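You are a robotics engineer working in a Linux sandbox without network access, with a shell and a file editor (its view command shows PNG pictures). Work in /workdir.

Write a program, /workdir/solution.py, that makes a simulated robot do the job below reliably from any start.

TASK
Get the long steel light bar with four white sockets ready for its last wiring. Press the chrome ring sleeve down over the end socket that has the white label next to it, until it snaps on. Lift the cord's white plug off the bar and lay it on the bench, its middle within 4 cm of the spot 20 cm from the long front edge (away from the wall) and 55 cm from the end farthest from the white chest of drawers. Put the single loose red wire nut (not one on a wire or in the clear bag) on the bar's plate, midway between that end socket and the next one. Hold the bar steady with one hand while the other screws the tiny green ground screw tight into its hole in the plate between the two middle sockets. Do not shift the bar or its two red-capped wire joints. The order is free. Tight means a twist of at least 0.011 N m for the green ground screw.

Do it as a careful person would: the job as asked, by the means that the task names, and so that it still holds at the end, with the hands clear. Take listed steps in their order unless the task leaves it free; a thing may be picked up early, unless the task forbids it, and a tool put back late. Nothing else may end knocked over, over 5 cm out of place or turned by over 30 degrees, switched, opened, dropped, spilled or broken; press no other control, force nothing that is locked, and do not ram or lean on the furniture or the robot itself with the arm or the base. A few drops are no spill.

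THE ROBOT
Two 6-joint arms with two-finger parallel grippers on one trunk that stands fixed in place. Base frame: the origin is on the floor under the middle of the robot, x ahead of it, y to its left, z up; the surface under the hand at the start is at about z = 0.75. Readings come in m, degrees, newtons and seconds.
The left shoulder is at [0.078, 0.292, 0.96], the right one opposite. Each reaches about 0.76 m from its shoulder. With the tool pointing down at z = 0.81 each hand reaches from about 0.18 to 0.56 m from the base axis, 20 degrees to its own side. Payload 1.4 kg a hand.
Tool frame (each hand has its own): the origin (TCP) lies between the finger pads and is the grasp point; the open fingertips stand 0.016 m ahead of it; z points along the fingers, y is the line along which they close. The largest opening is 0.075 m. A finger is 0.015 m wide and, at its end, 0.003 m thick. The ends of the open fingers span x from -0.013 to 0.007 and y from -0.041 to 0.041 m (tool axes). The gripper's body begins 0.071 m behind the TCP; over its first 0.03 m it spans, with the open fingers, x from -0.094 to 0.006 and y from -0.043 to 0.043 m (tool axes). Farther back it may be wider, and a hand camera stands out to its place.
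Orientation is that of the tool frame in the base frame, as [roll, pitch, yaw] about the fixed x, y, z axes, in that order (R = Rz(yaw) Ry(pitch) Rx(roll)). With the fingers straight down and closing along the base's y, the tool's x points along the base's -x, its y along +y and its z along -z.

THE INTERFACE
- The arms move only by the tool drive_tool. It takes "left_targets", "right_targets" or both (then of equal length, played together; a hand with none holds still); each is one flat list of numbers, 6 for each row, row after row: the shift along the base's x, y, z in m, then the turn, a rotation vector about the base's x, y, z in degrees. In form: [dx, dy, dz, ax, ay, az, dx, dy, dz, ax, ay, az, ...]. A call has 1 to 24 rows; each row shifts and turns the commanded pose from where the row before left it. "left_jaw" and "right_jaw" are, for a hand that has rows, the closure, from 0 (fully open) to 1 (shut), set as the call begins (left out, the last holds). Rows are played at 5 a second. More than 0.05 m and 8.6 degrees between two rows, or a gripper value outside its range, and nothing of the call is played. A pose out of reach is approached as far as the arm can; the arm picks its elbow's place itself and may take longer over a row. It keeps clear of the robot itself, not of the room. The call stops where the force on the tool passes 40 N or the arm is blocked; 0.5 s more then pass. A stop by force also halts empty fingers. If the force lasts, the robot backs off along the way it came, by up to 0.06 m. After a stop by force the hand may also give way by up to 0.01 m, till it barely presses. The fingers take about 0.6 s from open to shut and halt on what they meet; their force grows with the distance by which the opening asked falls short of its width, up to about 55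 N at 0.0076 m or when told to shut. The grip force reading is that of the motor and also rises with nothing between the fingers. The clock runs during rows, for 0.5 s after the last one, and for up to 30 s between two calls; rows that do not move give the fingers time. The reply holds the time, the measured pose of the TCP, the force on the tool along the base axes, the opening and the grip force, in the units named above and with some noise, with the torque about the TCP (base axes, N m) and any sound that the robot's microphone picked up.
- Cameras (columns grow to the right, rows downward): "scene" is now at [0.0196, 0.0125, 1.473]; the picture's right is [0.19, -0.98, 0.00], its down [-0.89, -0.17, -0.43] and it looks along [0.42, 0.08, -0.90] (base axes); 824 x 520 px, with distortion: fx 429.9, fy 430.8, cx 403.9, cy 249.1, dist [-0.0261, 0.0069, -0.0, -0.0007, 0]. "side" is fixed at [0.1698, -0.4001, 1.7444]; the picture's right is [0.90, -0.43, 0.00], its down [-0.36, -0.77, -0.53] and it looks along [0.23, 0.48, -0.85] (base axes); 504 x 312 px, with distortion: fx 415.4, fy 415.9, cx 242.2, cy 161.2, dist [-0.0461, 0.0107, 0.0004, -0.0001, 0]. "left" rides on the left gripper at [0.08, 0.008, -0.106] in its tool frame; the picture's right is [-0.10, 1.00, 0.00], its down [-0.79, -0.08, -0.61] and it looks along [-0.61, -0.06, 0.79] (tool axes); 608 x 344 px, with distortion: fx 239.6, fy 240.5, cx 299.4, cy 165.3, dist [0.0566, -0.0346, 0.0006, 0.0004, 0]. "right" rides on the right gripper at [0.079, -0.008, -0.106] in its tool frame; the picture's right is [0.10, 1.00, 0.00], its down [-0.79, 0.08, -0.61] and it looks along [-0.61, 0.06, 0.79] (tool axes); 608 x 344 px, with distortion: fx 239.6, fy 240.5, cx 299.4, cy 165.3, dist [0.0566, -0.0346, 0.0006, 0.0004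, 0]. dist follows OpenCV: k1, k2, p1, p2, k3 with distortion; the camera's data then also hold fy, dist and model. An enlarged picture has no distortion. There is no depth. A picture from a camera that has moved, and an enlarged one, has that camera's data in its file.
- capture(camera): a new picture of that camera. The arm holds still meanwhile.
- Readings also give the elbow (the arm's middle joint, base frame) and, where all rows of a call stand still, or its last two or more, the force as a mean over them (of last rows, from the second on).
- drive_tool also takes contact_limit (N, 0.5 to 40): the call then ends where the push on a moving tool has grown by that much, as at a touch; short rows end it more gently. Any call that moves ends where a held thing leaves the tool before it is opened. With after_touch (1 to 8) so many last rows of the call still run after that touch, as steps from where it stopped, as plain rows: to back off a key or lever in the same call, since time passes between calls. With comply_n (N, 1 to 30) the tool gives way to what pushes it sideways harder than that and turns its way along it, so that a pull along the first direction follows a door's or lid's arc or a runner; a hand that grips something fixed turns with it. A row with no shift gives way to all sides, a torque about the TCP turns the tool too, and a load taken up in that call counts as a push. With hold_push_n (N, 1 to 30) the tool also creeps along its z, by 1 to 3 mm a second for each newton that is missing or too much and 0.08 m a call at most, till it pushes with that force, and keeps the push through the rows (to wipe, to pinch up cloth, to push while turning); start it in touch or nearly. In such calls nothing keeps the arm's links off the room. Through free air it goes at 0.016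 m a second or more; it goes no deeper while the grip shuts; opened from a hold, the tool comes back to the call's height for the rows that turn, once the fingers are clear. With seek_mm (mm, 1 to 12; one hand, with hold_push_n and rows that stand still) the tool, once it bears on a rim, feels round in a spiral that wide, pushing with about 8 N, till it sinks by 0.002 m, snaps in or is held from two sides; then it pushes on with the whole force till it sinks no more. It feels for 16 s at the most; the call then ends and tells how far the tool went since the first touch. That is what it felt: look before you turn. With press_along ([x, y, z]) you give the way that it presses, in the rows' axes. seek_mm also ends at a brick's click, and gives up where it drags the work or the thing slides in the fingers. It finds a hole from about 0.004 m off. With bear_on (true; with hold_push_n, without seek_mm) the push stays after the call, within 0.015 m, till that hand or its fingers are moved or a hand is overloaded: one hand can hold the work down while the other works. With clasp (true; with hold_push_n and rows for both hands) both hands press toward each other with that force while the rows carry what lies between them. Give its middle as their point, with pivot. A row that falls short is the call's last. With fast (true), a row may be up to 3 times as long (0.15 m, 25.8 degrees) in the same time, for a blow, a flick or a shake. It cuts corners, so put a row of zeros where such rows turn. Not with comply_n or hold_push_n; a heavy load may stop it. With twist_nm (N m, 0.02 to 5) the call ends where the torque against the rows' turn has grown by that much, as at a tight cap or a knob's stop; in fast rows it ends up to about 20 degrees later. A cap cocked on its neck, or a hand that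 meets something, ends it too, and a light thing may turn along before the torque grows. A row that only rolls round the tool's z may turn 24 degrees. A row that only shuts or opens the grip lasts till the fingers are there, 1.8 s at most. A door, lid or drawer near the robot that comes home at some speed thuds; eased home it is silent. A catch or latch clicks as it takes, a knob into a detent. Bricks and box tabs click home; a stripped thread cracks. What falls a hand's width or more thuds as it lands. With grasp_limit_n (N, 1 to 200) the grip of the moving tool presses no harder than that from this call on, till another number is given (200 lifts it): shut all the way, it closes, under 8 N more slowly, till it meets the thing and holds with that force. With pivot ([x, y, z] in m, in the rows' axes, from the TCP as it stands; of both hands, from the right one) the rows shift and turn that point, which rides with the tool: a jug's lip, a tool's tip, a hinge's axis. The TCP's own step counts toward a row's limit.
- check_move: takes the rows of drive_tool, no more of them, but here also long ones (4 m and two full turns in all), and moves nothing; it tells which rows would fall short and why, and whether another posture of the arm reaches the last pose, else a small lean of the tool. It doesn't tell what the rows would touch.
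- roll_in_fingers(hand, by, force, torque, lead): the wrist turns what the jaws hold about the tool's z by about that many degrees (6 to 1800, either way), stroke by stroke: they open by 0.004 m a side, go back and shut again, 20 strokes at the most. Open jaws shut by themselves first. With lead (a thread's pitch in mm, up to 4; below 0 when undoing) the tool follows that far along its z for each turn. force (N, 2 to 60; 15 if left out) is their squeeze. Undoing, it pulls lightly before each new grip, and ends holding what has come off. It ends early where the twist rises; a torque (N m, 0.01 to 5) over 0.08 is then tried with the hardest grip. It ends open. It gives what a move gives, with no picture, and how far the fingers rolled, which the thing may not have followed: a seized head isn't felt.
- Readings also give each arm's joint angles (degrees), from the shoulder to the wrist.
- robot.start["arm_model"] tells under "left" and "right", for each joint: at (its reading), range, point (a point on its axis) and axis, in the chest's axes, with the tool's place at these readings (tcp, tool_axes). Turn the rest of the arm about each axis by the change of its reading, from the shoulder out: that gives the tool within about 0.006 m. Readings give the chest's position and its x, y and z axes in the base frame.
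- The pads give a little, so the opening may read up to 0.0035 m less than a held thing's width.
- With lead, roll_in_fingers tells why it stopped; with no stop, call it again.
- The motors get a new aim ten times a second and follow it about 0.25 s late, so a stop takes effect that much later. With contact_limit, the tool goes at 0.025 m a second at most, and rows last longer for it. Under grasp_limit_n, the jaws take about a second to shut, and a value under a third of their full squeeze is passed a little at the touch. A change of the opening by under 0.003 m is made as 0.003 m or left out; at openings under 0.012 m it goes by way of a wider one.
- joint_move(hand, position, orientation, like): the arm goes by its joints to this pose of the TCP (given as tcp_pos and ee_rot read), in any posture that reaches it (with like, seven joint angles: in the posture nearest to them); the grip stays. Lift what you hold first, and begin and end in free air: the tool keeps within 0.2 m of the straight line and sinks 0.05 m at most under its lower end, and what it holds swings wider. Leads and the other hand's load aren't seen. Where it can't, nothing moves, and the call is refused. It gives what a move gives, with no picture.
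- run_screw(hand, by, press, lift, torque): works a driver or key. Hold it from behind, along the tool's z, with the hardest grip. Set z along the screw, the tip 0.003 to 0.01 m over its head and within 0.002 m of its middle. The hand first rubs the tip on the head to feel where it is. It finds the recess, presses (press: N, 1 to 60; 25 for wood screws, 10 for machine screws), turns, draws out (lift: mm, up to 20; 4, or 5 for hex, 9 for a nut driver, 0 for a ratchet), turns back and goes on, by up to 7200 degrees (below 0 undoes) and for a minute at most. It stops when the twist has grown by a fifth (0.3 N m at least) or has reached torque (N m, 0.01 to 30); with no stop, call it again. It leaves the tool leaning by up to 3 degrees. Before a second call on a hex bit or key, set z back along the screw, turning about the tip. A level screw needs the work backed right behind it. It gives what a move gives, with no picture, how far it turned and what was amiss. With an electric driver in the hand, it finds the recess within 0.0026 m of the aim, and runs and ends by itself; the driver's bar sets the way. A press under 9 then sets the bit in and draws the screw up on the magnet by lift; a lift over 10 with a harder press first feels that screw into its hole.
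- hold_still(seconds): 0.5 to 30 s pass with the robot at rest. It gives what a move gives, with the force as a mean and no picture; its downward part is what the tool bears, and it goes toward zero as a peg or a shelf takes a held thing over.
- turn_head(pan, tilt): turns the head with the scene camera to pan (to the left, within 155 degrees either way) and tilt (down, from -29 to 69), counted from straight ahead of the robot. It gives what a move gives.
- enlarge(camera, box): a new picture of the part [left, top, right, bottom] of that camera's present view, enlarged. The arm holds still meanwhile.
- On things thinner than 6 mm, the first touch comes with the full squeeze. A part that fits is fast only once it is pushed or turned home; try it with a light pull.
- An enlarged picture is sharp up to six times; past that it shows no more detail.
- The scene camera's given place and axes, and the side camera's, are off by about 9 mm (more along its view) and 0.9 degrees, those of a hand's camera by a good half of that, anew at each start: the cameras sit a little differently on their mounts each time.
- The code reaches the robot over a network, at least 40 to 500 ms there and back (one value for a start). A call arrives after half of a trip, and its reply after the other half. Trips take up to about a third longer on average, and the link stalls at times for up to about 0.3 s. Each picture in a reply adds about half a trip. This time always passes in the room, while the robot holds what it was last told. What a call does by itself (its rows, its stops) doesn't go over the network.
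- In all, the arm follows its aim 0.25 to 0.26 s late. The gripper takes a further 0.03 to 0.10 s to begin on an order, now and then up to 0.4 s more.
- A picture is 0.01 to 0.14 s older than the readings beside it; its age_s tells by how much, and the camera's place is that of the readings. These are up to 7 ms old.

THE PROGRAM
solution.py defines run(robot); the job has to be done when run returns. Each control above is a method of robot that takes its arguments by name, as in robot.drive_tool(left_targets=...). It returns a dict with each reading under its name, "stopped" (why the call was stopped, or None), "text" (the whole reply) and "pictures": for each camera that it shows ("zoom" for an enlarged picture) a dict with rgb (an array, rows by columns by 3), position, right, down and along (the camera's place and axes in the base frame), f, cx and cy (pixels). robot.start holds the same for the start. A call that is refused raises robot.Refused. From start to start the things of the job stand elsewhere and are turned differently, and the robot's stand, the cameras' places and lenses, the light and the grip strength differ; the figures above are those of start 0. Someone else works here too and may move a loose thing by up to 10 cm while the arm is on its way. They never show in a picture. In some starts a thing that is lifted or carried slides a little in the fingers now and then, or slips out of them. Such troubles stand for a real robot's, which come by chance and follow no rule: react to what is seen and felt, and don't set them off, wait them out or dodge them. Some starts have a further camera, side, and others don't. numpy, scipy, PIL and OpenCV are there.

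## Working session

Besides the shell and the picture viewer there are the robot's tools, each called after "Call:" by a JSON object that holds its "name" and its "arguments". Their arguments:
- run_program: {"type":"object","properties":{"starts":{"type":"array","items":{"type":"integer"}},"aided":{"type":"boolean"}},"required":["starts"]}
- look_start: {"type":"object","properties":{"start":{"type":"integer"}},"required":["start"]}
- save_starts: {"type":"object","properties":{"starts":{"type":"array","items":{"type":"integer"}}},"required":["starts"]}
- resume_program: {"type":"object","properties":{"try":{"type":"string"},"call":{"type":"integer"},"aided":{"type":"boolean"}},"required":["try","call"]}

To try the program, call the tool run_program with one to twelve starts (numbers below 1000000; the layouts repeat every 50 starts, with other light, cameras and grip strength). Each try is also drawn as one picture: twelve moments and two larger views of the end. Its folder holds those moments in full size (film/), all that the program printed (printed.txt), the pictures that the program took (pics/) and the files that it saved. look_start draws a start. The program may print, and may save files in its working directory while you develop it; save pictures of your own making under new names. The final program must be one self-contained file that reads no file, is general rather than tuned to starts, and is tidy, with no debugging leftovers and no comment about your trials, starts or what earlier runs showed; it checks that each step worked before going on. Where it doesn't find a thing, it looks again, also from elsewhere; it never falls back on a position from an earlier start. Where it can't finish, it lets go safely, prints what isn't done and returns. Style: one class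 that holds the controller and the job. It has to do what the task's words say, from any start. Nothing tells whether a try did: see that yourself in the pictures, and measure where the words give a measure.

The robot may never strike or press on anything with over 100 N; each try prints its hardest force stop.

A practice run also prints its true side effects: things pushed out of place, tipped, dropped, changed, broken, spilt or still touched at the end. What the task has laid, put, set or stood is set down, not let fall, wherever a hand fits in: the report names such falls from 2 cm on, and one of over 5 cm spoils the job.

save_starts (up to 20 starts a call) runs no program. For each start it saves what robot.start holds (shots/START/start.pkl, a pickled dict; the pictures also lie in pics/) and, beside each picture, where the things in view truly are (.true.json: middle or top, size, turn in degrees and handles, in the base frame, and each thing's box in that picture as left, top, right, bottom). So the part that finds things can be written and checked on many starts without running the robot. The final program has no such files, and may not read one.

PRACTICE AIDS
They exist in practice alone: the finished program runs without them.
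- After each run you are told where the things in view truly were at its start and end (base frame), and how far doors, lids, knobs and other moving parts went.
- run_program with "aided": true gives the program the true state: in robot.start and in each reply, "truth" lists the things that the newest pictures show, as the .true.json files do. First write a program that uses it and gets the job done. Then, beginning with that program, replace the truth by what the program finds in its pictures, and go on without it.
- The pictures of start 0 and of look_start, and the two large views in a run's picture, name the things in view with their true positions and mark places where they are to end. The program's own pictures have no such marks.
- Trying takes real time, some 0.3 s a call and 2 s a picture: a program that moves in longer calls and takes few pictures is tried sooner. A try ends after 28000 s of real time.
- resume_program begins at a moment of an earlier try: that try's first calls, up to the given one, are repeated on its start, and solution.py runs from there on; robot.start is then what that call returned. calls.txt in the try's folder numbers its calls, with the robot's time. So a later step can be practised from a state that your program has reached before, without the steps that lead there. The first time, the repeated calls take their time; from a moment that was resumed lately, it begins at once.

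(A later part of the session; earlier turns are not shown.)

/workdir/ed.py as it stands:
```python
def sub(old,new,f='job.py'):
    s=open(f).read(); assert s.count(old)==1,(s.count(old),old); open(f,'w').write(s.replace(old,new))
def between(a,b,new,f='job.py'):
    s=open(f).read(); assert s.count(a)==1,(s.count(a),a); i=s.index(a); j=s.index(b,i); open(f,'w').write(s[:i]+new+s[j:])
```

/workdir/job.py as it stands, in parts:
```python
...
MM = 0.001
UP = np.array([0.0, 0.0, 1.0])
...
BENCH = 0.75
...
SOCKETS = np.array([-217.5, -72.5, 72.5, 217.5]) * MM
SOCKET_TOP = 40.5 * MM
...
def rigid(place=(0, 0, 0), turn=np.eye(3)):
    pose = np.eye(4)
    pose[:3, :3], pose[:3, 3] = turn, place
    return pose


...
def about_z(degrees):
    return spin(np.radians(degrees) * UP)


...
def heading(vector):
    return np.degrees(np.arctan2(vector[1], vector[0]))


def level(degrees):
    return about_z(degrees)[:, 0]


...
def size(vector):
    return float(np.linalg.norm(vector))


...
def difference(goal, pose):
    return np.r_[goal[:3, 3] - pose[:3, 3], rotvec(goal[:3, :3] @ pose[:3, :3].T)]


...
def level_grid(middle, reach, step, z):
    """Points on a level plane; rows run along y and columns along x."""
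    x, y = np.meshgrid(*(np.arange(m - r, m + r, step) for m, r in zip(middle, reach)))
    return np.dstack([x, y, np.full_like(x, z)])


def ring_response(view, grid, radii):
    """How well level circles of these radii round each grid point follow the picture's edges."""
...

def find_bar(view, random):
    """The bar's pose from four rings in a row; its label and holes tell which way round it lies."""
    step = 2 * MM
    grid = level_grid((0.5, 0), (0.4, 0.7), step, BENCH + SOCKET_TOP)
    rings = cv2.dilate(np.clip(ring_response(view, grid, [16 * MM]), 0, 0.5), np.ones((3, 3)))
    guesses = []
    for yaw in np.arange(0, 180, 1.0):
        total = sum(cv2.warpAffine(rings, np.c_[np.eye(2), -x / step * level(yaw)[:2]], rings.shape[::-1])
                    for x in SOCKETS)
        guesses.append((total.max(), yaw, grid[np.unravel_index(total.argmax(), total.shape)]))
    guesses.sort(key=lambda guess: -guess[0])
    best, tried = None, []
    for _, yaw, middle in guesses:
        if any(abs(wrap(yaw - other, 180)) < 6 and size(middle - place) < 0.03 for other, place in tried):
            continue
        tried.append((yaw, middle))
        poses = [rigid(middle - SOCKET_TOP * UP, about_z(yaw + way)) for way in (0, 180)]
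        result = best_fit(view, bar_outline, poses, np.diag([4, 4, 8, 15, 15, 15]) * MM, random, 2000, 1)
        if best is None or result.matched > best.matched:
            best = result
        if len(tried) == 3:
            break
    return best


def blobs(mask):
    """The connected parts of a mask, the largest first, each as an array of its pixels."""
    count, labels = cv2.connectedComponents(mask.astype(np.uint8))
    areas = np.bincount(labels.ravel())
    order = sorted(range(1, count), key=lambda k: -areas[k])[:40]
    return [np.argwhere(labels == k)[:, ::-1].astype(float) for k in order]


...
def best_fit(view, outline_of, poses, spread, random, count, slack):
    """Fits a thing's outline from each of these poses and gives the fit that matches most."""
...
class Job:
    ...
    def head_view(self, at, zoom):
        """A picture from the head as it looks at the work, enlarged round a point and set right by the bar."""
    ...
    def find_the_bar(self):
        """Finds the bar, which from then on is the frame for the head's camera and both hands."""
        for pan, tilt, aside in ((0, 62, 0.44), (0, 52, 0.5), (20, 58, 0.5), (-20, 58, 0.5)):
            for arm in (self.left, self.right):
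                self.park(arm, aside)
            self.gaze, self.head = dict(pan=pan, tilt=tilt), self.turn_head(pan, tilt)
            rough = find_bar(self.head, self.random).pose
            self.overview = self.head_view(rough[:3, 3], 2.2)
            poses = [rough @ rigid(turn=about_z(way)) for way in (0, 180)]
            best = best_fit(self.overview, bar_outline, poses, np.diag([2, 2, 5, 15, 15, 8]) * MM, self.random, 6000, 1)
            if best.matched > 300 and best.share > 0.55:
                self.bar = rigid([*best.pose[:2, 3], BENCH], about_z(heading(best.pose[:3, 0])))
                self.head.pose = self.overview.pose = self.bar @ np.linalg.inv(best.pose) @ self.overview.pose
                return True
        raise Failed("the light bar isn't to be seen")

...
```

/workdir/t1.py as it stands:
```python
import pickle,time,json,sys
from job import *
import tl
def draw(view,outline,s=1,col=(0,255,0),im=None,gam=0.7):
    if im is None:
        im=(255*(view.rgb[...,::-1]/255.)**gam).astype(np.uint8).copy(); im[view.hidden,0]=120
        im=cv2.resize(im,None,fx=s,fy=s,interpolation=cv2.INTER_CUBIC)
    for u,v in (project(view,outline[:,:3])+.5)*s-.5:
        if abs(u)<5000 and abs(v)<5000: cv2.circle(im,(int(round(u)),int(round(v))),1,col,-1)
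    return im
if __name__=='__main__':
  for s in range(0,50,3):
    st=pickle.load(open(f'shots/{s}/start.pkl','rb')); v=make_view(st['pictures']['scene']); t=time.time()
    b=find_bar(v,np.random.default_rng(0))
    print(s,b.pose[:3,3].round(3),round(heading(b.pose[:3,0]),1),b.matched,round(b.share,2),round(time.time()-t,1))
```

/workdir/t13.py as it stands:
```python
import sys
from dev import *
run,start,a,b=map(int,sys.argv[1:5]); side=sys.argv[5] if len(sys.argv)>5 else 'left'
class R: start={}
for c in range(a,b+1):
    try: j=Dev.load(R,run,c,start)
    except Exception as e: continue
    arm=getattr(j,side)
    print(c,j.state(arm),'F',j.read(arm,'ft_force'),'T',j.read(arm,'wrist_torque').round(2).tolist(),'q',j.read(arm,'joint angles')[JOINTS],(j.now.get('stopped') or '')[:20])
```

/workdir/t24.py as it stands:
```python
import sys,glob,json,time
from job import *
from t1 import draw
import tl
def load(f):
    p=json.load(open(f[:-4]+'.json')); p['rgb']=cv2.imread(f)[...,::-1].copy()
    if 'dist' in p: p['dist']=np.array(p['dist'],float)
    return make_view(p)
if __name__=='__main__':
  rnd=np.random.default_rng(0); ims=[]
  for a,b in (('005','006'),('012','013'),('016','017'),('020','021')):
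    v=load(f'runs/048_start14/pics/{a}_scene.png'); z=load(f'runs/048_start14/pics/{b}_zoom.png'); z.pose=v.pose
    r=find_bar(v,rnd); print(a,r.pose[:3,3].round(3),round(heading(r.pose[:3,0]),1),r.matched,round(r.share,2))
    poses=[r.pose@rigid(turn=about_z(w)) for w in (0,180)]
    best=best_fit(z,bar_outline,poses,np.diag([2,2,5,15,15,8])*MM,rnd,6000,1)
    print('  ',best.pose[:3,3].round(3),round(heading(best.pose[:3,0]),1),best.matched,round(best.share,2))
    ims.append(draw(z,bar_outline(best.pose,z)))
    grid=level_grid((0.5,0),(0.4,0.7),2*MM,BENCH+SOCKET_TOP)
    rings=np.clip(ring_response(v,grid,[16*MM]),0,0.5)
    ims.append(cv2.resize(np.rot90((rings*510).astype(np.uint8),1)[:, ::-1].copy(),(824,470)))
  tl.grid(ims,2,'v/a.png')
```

View /workdir/v/a.png

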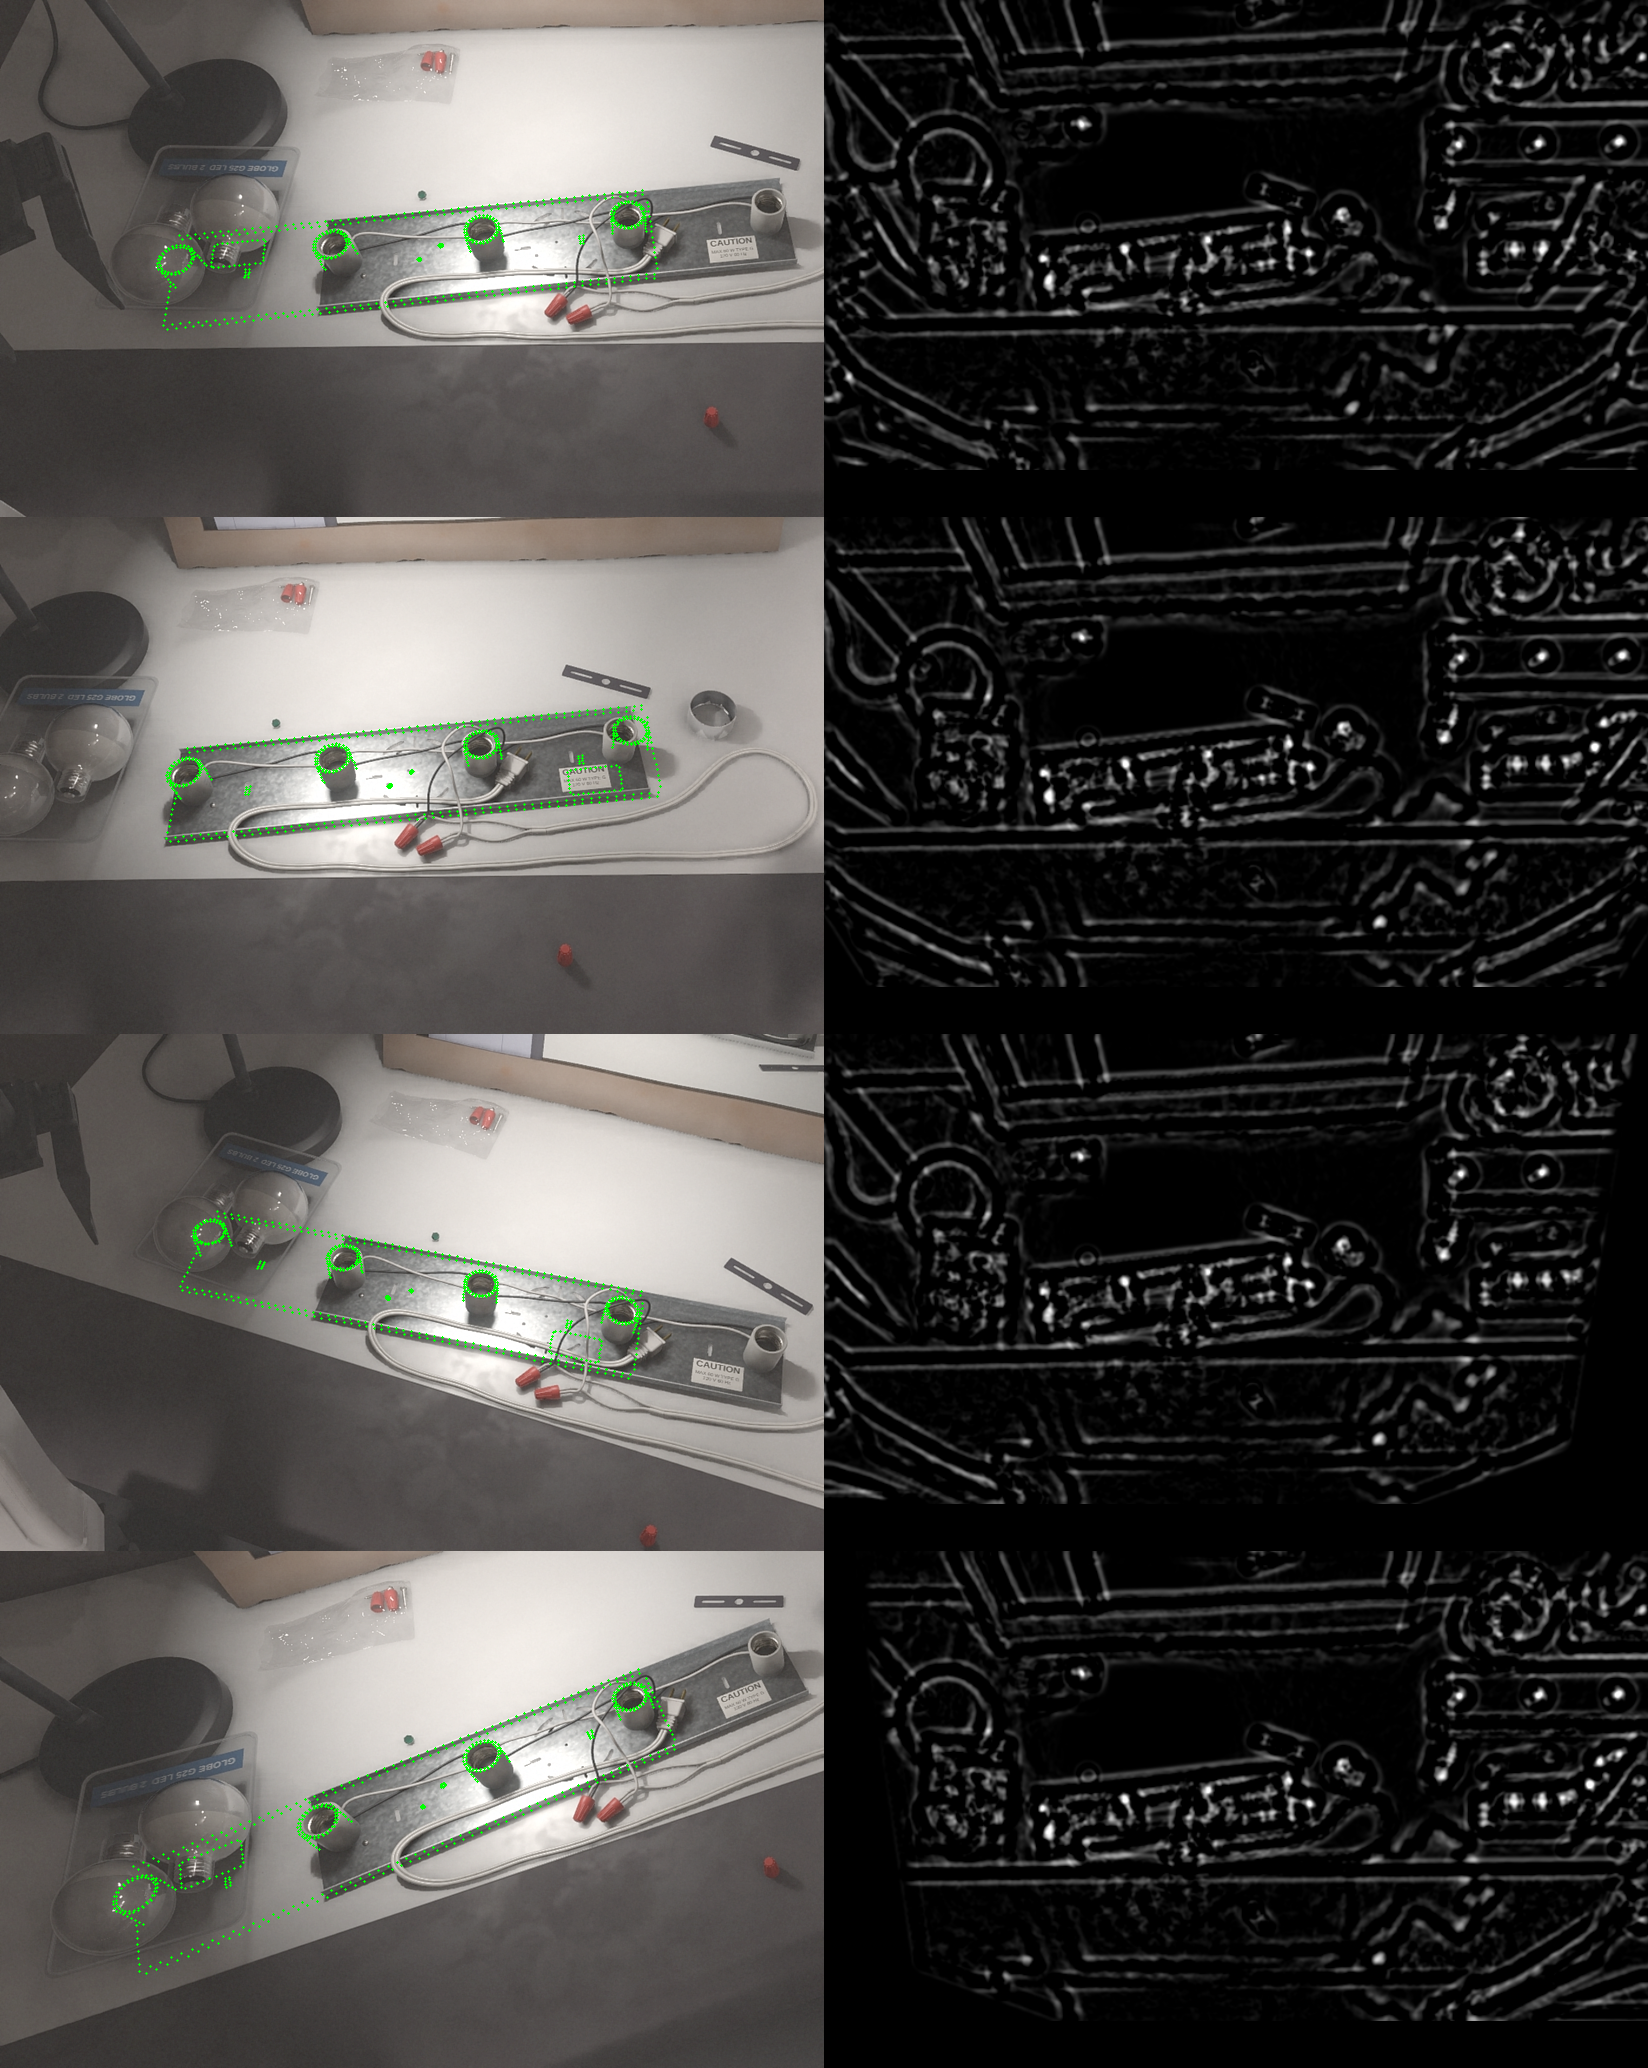

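```bash
cd /workdir; cp job.py job_v5.py; python - <<'E'
from ed import *
between('def find_bar(view, random):','def blobs(mask):','''def fit_bar(view, poses, shift, random, count):
    """The bar's best fit near these poses, either way round; its distance is less sure than its direction."""
    sight = poses[0][:3, 3] - view.pose[:3, 3]
    spread = np.diag([shift, shift, shift, 0.015, 0.015, 3 * shift])
    spread[:3, :3] += 2.5 * shift * np.outer(sight, sight) / (sight @ sight)
    poses = [pose @ rigid(turn=about_z(way)) for pose in poses for way in (0, 180)]
    return best_fit(view, bar_outline, poses, spread, random, count, 1)


def find_bar(view, random):
    """The bar's pose from four rings in a row; its label and holes tell which way round it lies."""
    step = 2 * MM
    grid = level_grid((0.5, 0), (0.4, 0.7), step, BENCH + SOCKET_TOP)
    rings = cv2.dilate(np.clip(ring_response(view, grid, [16 * MM]), 0, 0.5), np.ones((3, 3)))
    guesses = []
    for yaw, scale in product(np.arange(0, 180, 1.0), (0.975, 1, 1.025)):
        total = sum(cv2.warpAffine(rings, np.c_[np.eye(2), -x / step * level(yaw)[:2]], rings.shape[::-1])
                    for x in scale * SOCKETS)
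        guesses.append((total.max(), yaw, grid[np.unravel_index(total.argmax(), total.shape)]))
    poses = []
    for _, yaw, middle in sorted(guesses, key=lambda guess: -guess[0]):
        pose = rigid(middle - SOCKET_TOP * UP, about_z(yaw))
        if all(size(difference(pose, other) * [1, 1, 1, 0, 0, 0.3]) > 0.04 for other in poses):
            poses.append(pose)
    best = fit_bar(view, poses[:3], 4 * MM, random, 2000).pose
    return fit_bar(view, [best @ rigid([2 * x, 0, 0]) for x in (0, *SOCKETS[1:3])], 4 * MM, random, 3000).pose


''')
sub('''            rough = find_bar(self.head, self.random).pose
            self.overview = self.head_view(rough[:3, 3], 2.2)
            poses = [rough @ rigid(turn=about_z(way)) for way in (0, 180)]
            best = best_fit(self.overview, bar_outline, poses, np.diag([2, 2, 5, 15, 15, 8]) * MM, self.random, 6000, 1)
''','''            rough = find_bar(self.head, self.random)
            self.overview = self.head_view(rough[:3, 3], 2.2)
            best = fit_bar(self.overview, [rough], 2.5 * MM, self.random, 8000)
''')
E
cat > t25.py <<'E'
import sys,glob,time
from t24 import *
rnd=np.random.default_rng(0)
fs=sorted(glob.glob('runs/04[378]_start*/pics/*_scene.png'))
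for f in fs:
    n=int(f.split('/')[-1][:3]); zf=f.replace(f'{n:03d}_scene',f'{n+1:03d}_zoom')
    if n==0 or n>21 or not glob.glob(zf): continue
    v=load(f); z=load(zf)
    if abs(z.f/v.f-2.2)>.05 or size(z.pose[:3,3]-v.pose[:3,3])>.002: continue
    z.pose=v.pose; t=time.time()
    r=find_bar(v,rnd); best=fit_bar(z,[r],2.5*MM,rnd,8000)
    print(f[5:-10],r[:3,3].round(3),best.pose[:3,3].round(3),round(heading(best.pose[:3,0]),1),best.matched,round(best.share,2),round(time.time()-t,1),flush=True)
E
python t25.py
```

```text
043_start10/pics/003 [0.5   0.12  0.755] [0.5   0.121 0.755] -83.5 476 0.8 17.3
043_start11/pics/005 [0.491 0.097 0.743] [0.49  0.098 0.744] -84.7 437 0.73 18.1
043_start12/pics/005 [0.509 0.069 0.746] [0.508 0.07  0.746] -84.0 443 0.74 17.5
043_start13/pics/005 [0.493 0.068 0.755] [0.493 0.068 0.754] -85.4 467 0.78 17.3
043_start25/pics/005 [0.548 0.078 0.751] [0.548 0.078 0.75 ] -83.5 455 0.76 16.5
043_start7/pics/005 [0.499 0.026 0.733] [0.499 0.026 0.732] -83.3 454 0.76 17.3
043_start8/pics/004 [0.576 0.101 0.763] [0.575 0.102 0.764] -83.7 414 0.69 18.7
043_start9/pics/004 [0.512 0.116 0.749] [0.512 0.116 0.749] -83.5 480 0.81 13.4
047_start10/pics/003 [0.501 0.121 0.754] [0.5   0.121 0.755] -83.5 466 0.78 19.7
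047_start11/pics/005 [0.492 0.097 0.743] [0.491 0.098 0.744] -84.7 428 0.72 20.2
047_start17/pics/005 [0.495 0.014 0.741] [0.495 0.014 0.739] -84.0 406 0.68 19.9
047_start23/pics/005 [0.554 0.124 0.746] [0.554 0.124 0.746] -83.0 474 0.8 20.8
047_start31/pics/005 [0.511 0.021 0.758] [0.511 0.021 0.756] -84.0 469 0.79 21.7
047_start34/pics/005 [0.555 0.115 0.739] [0.555 0.114 0.739] -84.6 465 0.78 18.1
047_start40/pics/005 [0.558 0.063 0.74 ] [0.558 0.062 0.74 ] -84.5 476 0.8 17.6
047_start45/pics/003 [0.559 0.117 0.755] [0.559 0.118 0.755] -84.0 435 0.73 18.8
047_start46/pics/005 [0.561 0.067 0.74 ] [0.56  0.067 0.741] -83.2 447 0.75 18.7
047_start8/pics/004 [0.576 0.101 0.763] [0.575 0.102 0.764] -83.6 409 0.69 19.3
048_start14/pics/005 [0.499 0.122 0.723] [0.5   0.123 0.723] -83.5 436 0.73 19.6
048_start14/pics/012 [0.502 0.121 0.725] [0.502 0.121 0.725] -83.5 435 0.73 20.1
048_start14/pics/016 [0.501 0.12  0.726] [0.501 0.121 0.725] -83.5 437 0.73 18.7
048_start15/pics/005 [0.521 0.063 0.746] [0.523 0.064 0.744] -83.2 406 0.68 15.4
048_start16/pics/005 [0.511 0.087 0.769] [0.511 0.087 0.769] -83.5 485 0.81 19.6
048_start18/pics/005 [0.513 0.118 0.727] [0.512 0.118 0.727] -84.3 437 0.73 19.8
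048_start18/pics/012 [0.514 0.118 0.731] [0.515 0.119 0.729] -84.3 432 0.72 25.8
048_start19/pics/005 [0.504 0.086 0.762] [0.504 0.086 0.761] -83.7 462 0.78 23.1
048_start20/pics/005 [0.51  0.058 0.754] [0.51  0.058 0.753] -84.1 423 0.71 20.5
048_start21/pics/005 [0.51  0.072 0.754] [0.509 0.072 0.754] -83.9 461 0.77 17.3
048_start22/pics/005 [0.491 0.065 0.747] [0.491 0.065 0.747] -84.4 495 0.83 24.1
Still running in the background as job /tmp/bash_jobs.1000/ae4972e63e79 (pid 8933).
```

```bash
cd /workdir; grep -n "press_sleeve\|fetch_sleeve" runs/048_start45/log.txt; awk '/> press_sleeve @413/,/> press_sleeve @516/' runs/048_start45/log.txt | cut -c1-260 | head -80
```

```text
276:> press_sleeve @413 
277:> fetch_sleeve @415 
299:< fetch_sleeve @415-451  L tip [-349.8 -221.5  196.5] yaw 114 lean 0 w 15.6 Fz -0.1 
307:< press_sleeve @413-516 False 236s
308:> press_sleeve @516 
313:> fetch_sleeve @518 
402:< fetch_sleeve @518-576 RAISED Failed("the hand can't get at the sleeve")
403:< press_sleeve @516-576 RAISED Failed("the hand can't get at the sleeve")
407:> press_sleeve @577 
412:> fetch_sleeve @581 
498:< fetch_sleeve @581-638 RAISED Failed("the hand can't get at the sleeve")
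499:< press_sleeve @577-638 RAISED Failed("the hand can't get at the sleeve")
503:> press_sleeve @639 
508:> fetch_sleeve @643 
597:< fetch_sleeve @643-701 RAISED Failed("the hand can't get at the sleeve")
598:< press_sleeve @639-701 RAISED Failed("the hand can't get at the sleeve")
> press_sleeve @413 
> fetch_sleeve @415 
> seek @415 sleeve
  fit#56 bar 436 0.73 [-1.6 -0.1  0. ] yaw 0 tilt 0
  fit#57 sleeve 172 0.86 [325.1  29.8  -0.9] yaw 84 tilt 0
< seek @415-419 None R tip [ 528.4 -312.8  204.1] yaw 54 lean 1 w 15.8 Fz 1.8 at [325.1  29.8  -0.9] truth [([324, 31, 11], -90.0, 0)]
> close_in @419 sleeve
  locate#58 right  132 0.77 tw [ 7.2 -4.4 -0. ] [ 0.2 -0.7 -0.2] tip [321.   24.   64.5] 1.2
  fit#59 sleeve 131 0.66 [324.2  30.1  -0.8] yaw 84 tilt 1
< settle @424-428 True R tip [324.6  30.   16.5] yaw 94 lean 20 w 74.8 Fz 0.4 miss [-0.1 -0.3 -1.7]
  locate#60 right  85 0.67 tw [-2.6 -1.7 -1.2] [0.2 0.2 0.1] tip [323.3  32.8  17.8] 1.5
  fit#61 sleeve 117 0.58 [324.1  29.9  -0.3] yaw 84 tilt 1
< settle @430-435 True R tip [324.1  30.5   8.2] yaw 94 lean 19 w 74.8 Fz -0.1 miss [0.6 0.2 1.5]
< close_in @419-435 None R tip [324.1  30.5   8.2] yaw 94 lean 19 w 74.8 Fz -0.1 at [324.1  29.9  -0.3] truth [([324, 31, 11], -90.0, 0)]
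< grip @435-436 None R tip [323.6  30.6   7.9] yaw 94 lean 19 w 48.4 Fz -0.5 
  locate#62 right  187 0.67 tw [0.2 3.8 2. ] [ 0.  -0.2  0.2] tip [277.8  13.8  33.5] 1.6
  fit#63 sleeve 117 0.74 [278.2  12.6  21.8] yaw 94 tilt 1
< settle @439-440 True R tip [270.7  18.   57.2] yaw 105 lean 19 w 48.4 Fz -0.8 miss [ 2.2 -0.2 -1.1]
< settle @440-446 True R tip [216.1   0.1  58.7] yaw 104 lean 19 w 48.4 Fz -1.1 miss [-1.1  1.1  0.4]
  locate#64 right FAILED 103 0.26 tw [-8.3  6.9  3.6] [ 0.3  0.7 -0.1] tip [216.1   0.1  58.7] 3.1
  fit#65 sleeve 104 0.66 [215.9  -1.1  47. ] yaw 95 tilt 2
< settle @448-450 True R tip [216.8   1.4  59.4] yaw 105 lean 19 w 48.4 Fz -0.7 miss [0.3 0.6 1.1]
  locate#66 right FAILED 101 0.26 tw [-7.4 10.3  2.2] [0.6 0.8 0.3] tip [216.8   1.4  59.4] 4.5
< fetch_sleeve @415-451  L tip [-349.8 -221.5  196.5] yaw 114 lean 0 w 15.6 Fz -0.1 
< release @498-499 None R tip [225.6   0.4  18.7] yaw 104 lean 27 w 74.6 Fz 7.0 
< rise @499-509 None R tip [227.9 -16.1  25.5] yaw 104 lean 21 w 74.6 Fz 0.3 
< withdraw @499-511 None R tip [228.5 -17.   79.8] yaw 105 lean 27 w 74.6 Fz -1.2 
> sleeve_on_socket @511 
  locate#67 right FAILED 88 0.21 tw [-7.9  7.2  2.5] [ 0.3  0.8 -0. ] tip [217.2  -0.2  83.7] 3.1
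  fit#68 sleeve 31 0.16 [217.8   7.7  33.8] yaw 84 tilt 9
< sleeve_on_socket @511-516 None L tip [-349.7 -222.1  197. ] yaw 114 lean 0 w 15.6 Fz -0.4 
< press_sleeve @413-516 False 236s
> press_sleeve @516 
```

```bash
cd /workdir; python t15.py 48 45 | cut -c1-600; python t13.py 48 45 440 516 right | cut -c1-170
```

```text
45 bar 4:[0.0, 0.0, 0.0] 46:[-1.0, 0.0, 0.0] 67:[0.0, 0.0, 0.0] 103:[0.0, 1.0, 0.0] 383:[1.0, 1.0, 0.0] 441:[0.0, 3.0, -1.0] 442:[-4.0, 21.0, -2.0] 443:[-5.0, 25.0, -2.0] 499:[-5.0, 26.0, -2.0] 504:[-6.0, 25.0, -2.0] 505:[-8.0, 25.0, -3.0] 506:[-8.0, 24.0, -3.0] 507:[-9.0, 24.0, -4.0] 510:[-10.0, 24.0, -4.0]
  lamp [(106, 65, 993, 4), (107, 66, 991, 4), (108, 66, 991, 4), (109, 66, 984, 4), (110, 66, 981, 4), (111, 67, 977, 4), (112, 67, 976, 4), (113, 67, 976, 4), (114, 68, 971, 4), (115, 67, 967, 4), (149, 66, 966, 4), (167, 78, 977, 4), (150, 67, 966, 4), (134, 67, 964, 4)]
440 R tip [270.7  18.   57.2] yaw 105 lean 19 w 48.4 Fz -0.8 F [-4.1 -1.9 -0.8] T [-0.03, -0.04, 0.02] q [16.1 62.3 44.7 49.  88.1 -3. ] 
441 R tip [253.    7.8  49.4] yaw 105 lean 18 w 48.4 Fz -0.3 F [ 9.9  1.  -0.3] T [-0.02, 0.01, 0.06] q [18.8 61.8 47.2 47.9 90.9 -0.5] 
442 R tip [234.3   3.2  52. ] yaw 105 lean 18 w 48.4 Fz -2.0 F [-0.2 -2.2 -2. ] T [-0.04, -0.13, 0.0] q [20.6 61.2 48.  47.7 90.6  1.2] 
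443 R tip [209.2   0.9  56.2] yaw 105 lean 19 w 48.4 Fz -0.8 F [ 3.4  1.8 -0.8] T [-0.07, -0.03, 0.01] q [22.3 61.1 47.3 47.7 88.1  2.8] 
444 R tip [211.5   0.7  57.1] yaw 105 lean 19 w 48.4 Fz -0.1 F [ 7.8  4.1 -0.1] T [-0.05, 0.01, -0.01] q [22.  60.8 47.6 47.6 88.   2.8] 
445 R tip [214.   -0.5  58.4] yaw 104 lean 19 w 48.4 Fz -1.9 F [ 2.2  2.4 -1.9] T [-0.06, -0.01, -0.05] q [21.8 60.2 48.4 47.5 87.8  2.7] 
446 R tip [216.1   0.1  58.7] yaw 104 lean 19 w 48.4 Fz -1.1 F [ 0.9  0.1 -1.1] T [-0.03, -0.02, -0.07] q [21.5 60.1 48.5 47.5 87.7  2.5] 
447 R tip [216.1   0.1  58.7] yaw 104 lean 19 w 48.4 Fz -1.1 F [ 0.9  0.1 -1.1] T [-0.03, -0.02, -0.07] q [21.5 60.1 48.5 47.5 87.7  2.5] 
448 R tip [216.1   0.1  58.7] yaw 104 lean 19 w 48.4 Fz -1.1 F [ 0.9  0.1 -1.1] T [-0.03, -0.02, -0.07] q [21.5 60.1 48.5 47.5 87.7  2.5] 
449 R tip [216.7   3.4  63.4] yaw 105 lean 19 w 48.4 Fz -0.3 F [-0.2  0.2 -0.3] T [-0.01, -0.01, 0.01] q [21.5 60.1 47.6 47.8 88.1  2.1] 
450 R tip [216.8   1.4  59.4] yaw 105 lean 19 w 48.4 Fz -0.7 F [ 1.   1.3 -0.7] T [0.03, 0.04, -0.04] q [21.6 60.1 48.3 47.4 88.1  2.1] 
451 R tip [216.8   1.4  59.4] yaw 105 lean 19 w 48.4 Fz -0.7 F [ 1.   1.3 -0.7] T [0.03, 0.04, -0.04] q [21.6 60.1 48.3 47.4 88.1  2.1] 
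452 R tip [217.6   0.8  56.4] yaw 105 lean 19 w 48.4 Fz -0.5 F [ 6.8  1.7 -0.5] T [-0.01, 0.07, -0.07] q [21.5 60.2 48.8 47.  88.1  2.1] 
453 R tip [218.1   0.4  52.2] yaw 105 lean 19 w 48.4 Fz -0.3 F [ 7.9  2.9 -0.3] T [0.0, 0.09, -0.02] q [21.5 60.3 49.6 46.2 88.1  2. ] 
454 R tip [218.    0.6  52.1] yaw 105 lean 19 w 48.4 Fz -0.7 F [ 2.2  1.9 -0.7] T [0.02, 0.08, 0.0] q [21.5 60.3 49.7 46.1 88.1  2.1] 
455 R tip [218.    1.2  52.4] yaw 105 lean 19 w 48.4 Fz -0.3 F [ 2.1  1.3 -0.3] T [0.01, 0.07, 0.0] q [21.5 60.3 49.7 45.9 88.1  2.1] 
456 R tip [216.6   2.7  52.5] yaw 105 lean 20 w 48.4 Fz 0.7 F [4.4 1.8 0.7] T [-0.01, 0.03, 0.03] q [21.6 60.3 49.7 45.5 88.1  2.1] 
457 R tip [216.7   3.3  51.3] yaw 105 lean 20 w 48.4 Fz 1.1 F [7.9 3.3 1.1] T [-0.04, 0.11, -0.02] q [21.5 60.3 50.  45.  88.1  2.1] 
458 R tip [216.6   3.1  51.3] yaw 105 lean 20 w 48.4 Fz 1.2 F [7.3 2.8 1.2] T [-0.05, 0.16, -0.02] q [21.5 60.  50.6 44.6 88.1  2.1] 
459 R tip [216.7   2.9  51.1] yaw 105 lean 20 w 48.4 Fz 2.1 F [8.2 3.9 2.1] T [-0.03, 0.12, 0.02] q [21.5 59.4 51.7 43.7 88.1  2.1] 
460 R tip [216.8   2.8  50.9] yaw 105 lean 20 w 48.4 Fz 2.6 F [6.8 3.1 2.6] T [-0.03, 0.17, 0.02] q [21.5 59.3 52.1 43.4 88.1  2.1] 
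461 R tip [217.    2.4  50.9] yaw 105 lean 21 w 48.4 Fz 2.8 F [7.4 2.7 2.8] T [-0.05, 0.1, 0.0] q [21.5 58.6 53.4 42.3 88.1  2.1] 
462 R tip [217.1   2.3  50.8] yaw 105 lean 21 w 48.4 Fz 2.5 F [7.5 2.9 2.5] T [-0.03, 0.17, 0.0] q [21.5 58.4 53.9 41.9 88.1  2.1] 
463 R tip [216.9   2.1  50.7] yaw 105 lean 21 w 48.4 Fz 3.3 F [6.4 2.4 3.3] T [-0.09, 0.13, 0.0] q [21.5 58.  54.8 41.2 88.1  2.1] 
464 R tip [217.1   2.   50.6] yaw 105 lean 21 w 48.4 Fz 3.9 F [5.7 2.6 3.9] T [-0.03, 0.17, -0.01] q [21.5 57.6 55.6 40.5 88.1  2.1] 
465 R tip [217.4   2.   50.4] yaw 105 lean 21 w 48.4 Fz 5.3 F [6.9 2.1 5.3] T [-0.03, 0.23, 0.0] q [21.5 57.4 56.1 40.  88.   2.1] 
466 R tip [217.8   1.8  50.2] yaw 105 lean 22 w 48.4 Fz 5.6 F [5.  2.6 5.6] T [-0.03, 0.24, -0.04] q [21.4 56.9 57.2 39.1 88.   2. ] 
467 R tip [217.4   1.6  50.1] yaw 105 lean 22 w 48.4 Fz 5.6 F [4.7 2.5 5.6] T [-0.11, 0.26, -0.04] q [21.5 56.6 57.7 38.7 88.   2.1] 
468 R tip [217.6   1.6  49.9] yaw 105 lean 22 w 48.4 Fz 6.3 F [4.2 1.7 6.3] T [-0.05, 0.2, 0.0] q [21.5 56.6 57.8 38.6 88.   2.1] 
469 R tip [217.4   2.1  49.4] yaw 105 lean 22 w 48.4 Fz 5.8 F [4.1 1.1 5.8] T [-0.09, 0.28, -0.05] q [21.5 56.6 58.  38.3 88.   2.1] 
470 R tip [217.    1.9  48.4] yaw 105 lean 23 w 48.4 Fz 7.0 F [-1.8  0.2  7. ] T [-0.11, 0.23, 0.0] q [21.5 56.1 59.2 37.1 88.   2.1] 
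471 R tip [217.5   2.3  48.4] yaw 105 lean 23 w 48.4 Fz 6.5 F [4.5 1.2 6.5] T [-0.08, 0.29, -0.02] q [21.5 55.8 59.8 36.5 88.   2.1] 
472 R tip [217.4   2.4  48.1] yaw 105 lean 23 w 48.4 Fz 7.0 F [3.1 3.1 7. ] T [-0.09, 0.25, 0.01] q [21.5 55.6 60.3 36.  88.   2.1] 
473 R tip [217.3   2.5  47.9] yaw 105 lean 23 w 48.4 Fz 8.3 F [4.5 2.4 8.3] T [-0.05, 0.27, -0.02] q [21.5 55.7 60.3 35.9 88.   2.1] 
474 R tip [216.8   2.3  47.6] yaw 105 lean 23 w 48.4 Fz 8.3 F [-0.7 -1.2  8.3] T [0.01, 0.18, 0.0] q [21.5 55.4 61.  35.3 88.   2.1] 
475 R tip [217.2   2.6  47.4] yaw 105 lean 24 w 48.4 Fz 9.0 F [3.5 2.  9. ] T [-0.02, 0.26, 0.0] q [21.5 55.  61.7 34.6 88.   2.1] 
476 R tip [217.6   3.   47.4] yaw 105 lean 24 w 48.4 Fz 10.0 F [ 3.6  1.8 10. ] T [-0.06, 0.28, 0.0] q [21.4 54.9 61.9 34.4 87.8  2. ] 
477 R tip [217.4   2.9  47.2] yaw 105 lean 24 w 48.4 Fz 9.3 F [4.  1.5 9.3] T [-0.06, 0.3, 0.0] q [21.4 54.5 63.  33.4 87.8  2.1] 
478 R tip [217.5   3.   47. ] yaw 105 lean 24 w 48.4 Fz 9.3 F [2.7 1.8 9.3] T [-0.04, 0.35, 0.04] q [21.4 54.4 63.2 33.2 87.8  2. ] 
479 R tip [217.1   2.8  46.8] yaw 105 lean 25 w 48.4 Fz 10.7 F [ 3.2  1.5 10.7] T [-0.05, 0.28, 0.04] q [21.4 53.9 64.2 32.2 87.7  2.1] 
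480 R tip [217.7   2.8  46.7] yaw 105 lean 25 w 48.4 Fz 9.9 F [2.4 0.9 9.9] T [-0.05, 0.34, 0.02] q [21.3 53.9 64.4 31.9 87.6  2. ] 
481 R tip [217.6   2.8  46.5] yaw 105 lean 25 w 48.4 Fz 10.4 F [ 1.2  1.  10.4] T [-0.02, 0.32, 0.04] q [21.3 53.7 64.8 31.6 87.5  2. ] 
482 R tip [217.1   2.7  46.3] yaw 105 lean 25 w 48.4 Fz 11.2 F [ 2.3  1.6 11.2] T [0.01, 0.28, 0.03] q [21.3 53.4 65.5 30.9 87.5  2.1] 
483 R tip [217.5   2.6  45.9] yaw 105 lean 25 w 48.4 Fz 13.4 F [ 3.5 -0.3 13.4] T [0.01, 0.32, -0.02] q [21.3 53.4 65.6 30.7 87.4  2. ] 
484 R tip [217.5   2.6  45.7] yaw 105 lean 26 w 48.4 Fz 13.2 F [ 1.6  0.6 13.2] T [-0.01, 0.32, -0.01] q [21.3 53.1 66.3 30.  87.4  2. ] 
485 R tip [217.    2.6  45.5] yaw 105 lean 26 w 48.4 Fz 12.2 F [ 0.9  0.4 12.2] T [0.02, 0.36, 0.0] q [21.3 52.9 66.9 29.4 87.4  2.1] 
486 R tip [217.5   2.7  45.2] yaw 105 lean 26 w 48.4 Fz 13.5 F [ 0.3  0.9 13.5] T [-0.01, 0.36, 0.01] q [21.2 52.7 67.3 28.9 87.4  2. ] 
487 R tip [216.9   2.8  45.1] yaw 105 lean 26 w 48.4 Fz 14.1 F [ 0.1 -0.5 14.1] T [-0.03, 0.39, 0.03] q [21.3 52.5 67.7 28.5 87.3  2. ] 
488 R tip [217.2   2.9  44.8] yaw 105 lean 27 w 48.4 Fz 14.7 F [ 0.6  1.  14.7] T [0.01, 0.35, 0.05] q [21.2 52.3 68.3 27.8 87.3  2. ] 
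489 R tip [217.2   3.   44.6] yaw 105 lean 27 w 48.4 Fz 15.0 F [-1.9 -0.5 15. ] T [0.02, 0.37, 0.03] q [21.2 52.1 68.9 27.2 87.2  2. ] 
490 R tip [217.5   3.2  44.4] yaw 105 lean 27 w 48.4 Fz 15.2 F [-1.  -0.3 15.2] T [0.02, 0.35, 0.02] q [21.1 51.9 69.3 26.8 87.1  2. ] 
491 R tip [217.8   3.2  44. ] yaw 105 lean 27 w 48.4 Fz 15.7 F [-3.7 -1.4 15.7] T [0.04, 0.34, -0.01] q [21.  51.7 70.  26.1 86.9  2. ] 
492 R tip [217.6   3.4  43.8] yaw 104 lean 27 w 48.4 Fz 16.9 F [-0.2 -0.6 16.9] T [0.05, 0.38, 0.03] q [21.  51.7 70.  25.9 86.7  2. ] 
493 R tip [217.7   3.6  43.5] yaw 104 lean 28 w 48.4 Fz 16.7 F [-0.5 -0.4 16.7] T [0.1, 0.4, 0.02] q [20.9 51.5 70.5 25.4 86.5  2. ] 
494 R tip [217.2   3.5  43.1] yaw 104 lean 28 w 48.4 Fz 18.0 F [-2. -1. 18.] T [0.06, 0.4, 0.04] q [21.  51.3 71.1 24.7 86.5  2. ] 
495 R tip [217.2   3.9  42.5] yaw 104 lean 28 w 48.4 Fz 17.4 F [-1.1 -0.1 17.4] T [0.04, 0.39, 0.03] q [20.9 51.2 71.3 24.3 86.4  2. ] 
496 R tip [217.5   4.2  42.3] yaw 104 lean 28 w 48.4 Fz 17.7 F [-1.1 -0.5 17.7] T [0.09, 0.44, 0.05] q [20.8 51.1 71.8 23.8 86.3  2. ] 
497 R tip [216.8   4.2  41.5] yaw 104 lean 29 w 48.6 Fz 20.2 F [-4.8 -1.4 20.2] T [0.14, 0.43, 0.07] q [20.9 51.1 72.  23.4 86.2  2. ] 
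498 R tip [216.3   4.2  43.1] yaw 104 lean 29 w 48.6 Fz 15.2 F [ 0.2 -0.7 15.2] T [0.11, 0.39, 0.03] q [20.9 51.  72.  23.5 86.2  2. ] 
499 R tip [225.6   0.4  18.7] yaw 104 lean 27 w 74.6 Fz 7.0 F [-3.4 -2.8  7. ] T [0.2, 0.16, -0.01] q [20.5 53.  73.5 21.3 87.6  2.1] 
500 R tip [225.7   0.4  18.9] yaw 104 lean 27 w 74.6 Fz 5.6 F [-4.6 -2.6  5.6] T [0.15, 0.09, -0.06] q [20.5 53.  73.5 21.4 87.6  2.1] 
501 R tip [225.6   0.3  19.2] yaw 104 lean 27 w 74.6 Fz 5.4 F [-4.8 -2.5  5.4] T [0.22, 0.02, -0.03] q [20.5 53.  73.3 21.6 87.6  2.1] 
502 R tip [225.8   0.1  19.5] yaw 104 lean 27 w 74.6 Fz 4.2 F [-1.7 -1.1  4.2] T [0.18, -0.03, -0.07] q [20.5 53.  73.3 21.6 87.6  2.1] 
503 R tip [225.9  -1.1  20.2] yaw 104 lean 27 w 74.6 Fz 4.3 F [ 1.1 -0.8  4.3] T [0.18, 0.08, -0.04] q [20.5 53.  73.1 22.2 87.6  2.1] 
504 R tip [226.3  -3.6  20.4] yaw 104 lean 26 w 74.6 Fz 2.0 F [-2.3 -2.   2. ] T [0.12, 0.05, -0.08] q [20.5 52.9 72.9 23.1 87.6  2.1] 
505 R tip [227.5  -9.   20.7] yaw 104 lean 24 w 74.6 Fz 2.7 F [-4.  -2.2  2.7] T [0.16, 0.03, -0.05] q [20.6 53.  72.2 25.4 87.5  1.9] 
506 R tip [227.7 -10.7  21.5] yaw 104 lean 24 w 74.6 Fz 0.8 F [-2.7 -2.6  0.8] T [0.13, 0.0, -0.06] q [20.6 53.2 71.4 26.7 87.6  2. ] 
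507 R tip [228.1 -13.5  22.2] yaw 104 lean 23 w 74.6 Fz 0.9 F [-4.6 -2.8  0.9] T [0.1, -0.02, -0.04] q [20.6 53.6 70.2 28.6 87.6  1.9] 
508 R tip [228.  -14.9  23.4] yaw 104 lean 21 w 74.6 Fz 0.6 F [-5.5 -2.8  0.6] T [0.09, -0.04, -0.03] q [20.7 54.2 68.5 30.8 87.9  1.9] 
509 R tip [227.9 -16.1  25.5] yaw 104 lean 21 w 74.6 Fz 0.3 F [-5.7 -3.   0.3] T [0.08, -0.03, -0.02] q [20.8 54.6 67.1 32.6 87.9  1.9] 
510 R tip [226.3 -17.9  67.6] yaw 105 lean 26 w 74.6 Fz -0.6 F [ 6.3  2.2 -0.6] T [-0.01, 0.08, -0.01] q [21.1 46.  74.1 29.3 88.1  1.8] 
511 R tip [228.5 -17.   79.8] yaw 105 lean 27 w 74.6 Fz -1.2 F [10.7  4.6 -1.2] T [-0.06, 0.04, -0.01] q [20.9 43.7 75.7 28.4 88.1  1.8] 
512 R tip [226.8 -16.  127.6] yaw 105 lean 24 w 74.6 Fz -0.2 F [-1.5 -0.4 -0.2] T [0.01, -0.01, 0.02] q [21.1 45.4 60.8 45.  88.5  2. ] 
513 R tip [219.3  -7.9 113.8] yaw 105 lean 22 w 74.6 Fz -0.3 F [-7.3 -2.7 -0.3] T [0.04, -0.03, 0.04] q [21.8 50.5 54.6 47.5 88.7  2.3] 
514 R tip [217.2  -0.2  83.7] yaw 105 lean 17 w 74.6 Fz -1.0 F [-15.7  -6.8  -1. ] T [0.04, -0.1, 0.04] q [21.9 63.3 36.5 58.2 89.2  2.2] 
515 R tip [217.2  -0.2  83.7] yaw 105 lean 17 w 74.6 Fz -1.0 F [-15.7  -6.8  -1. ] T [0.04, -0.1, 0.04] q [21.9 63.3 36.5 58.2 89.2  2.2] 
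516 R tip [217.2  -0.2  83.7] yaw 105 lean 17 w 74.6 Fz -1.0 F [-15.7  -6.8  -1. ] T [0.04, -0.1, 0.04] q [21.9 63.3 36.5 58.2 89.2  2.2] 
```

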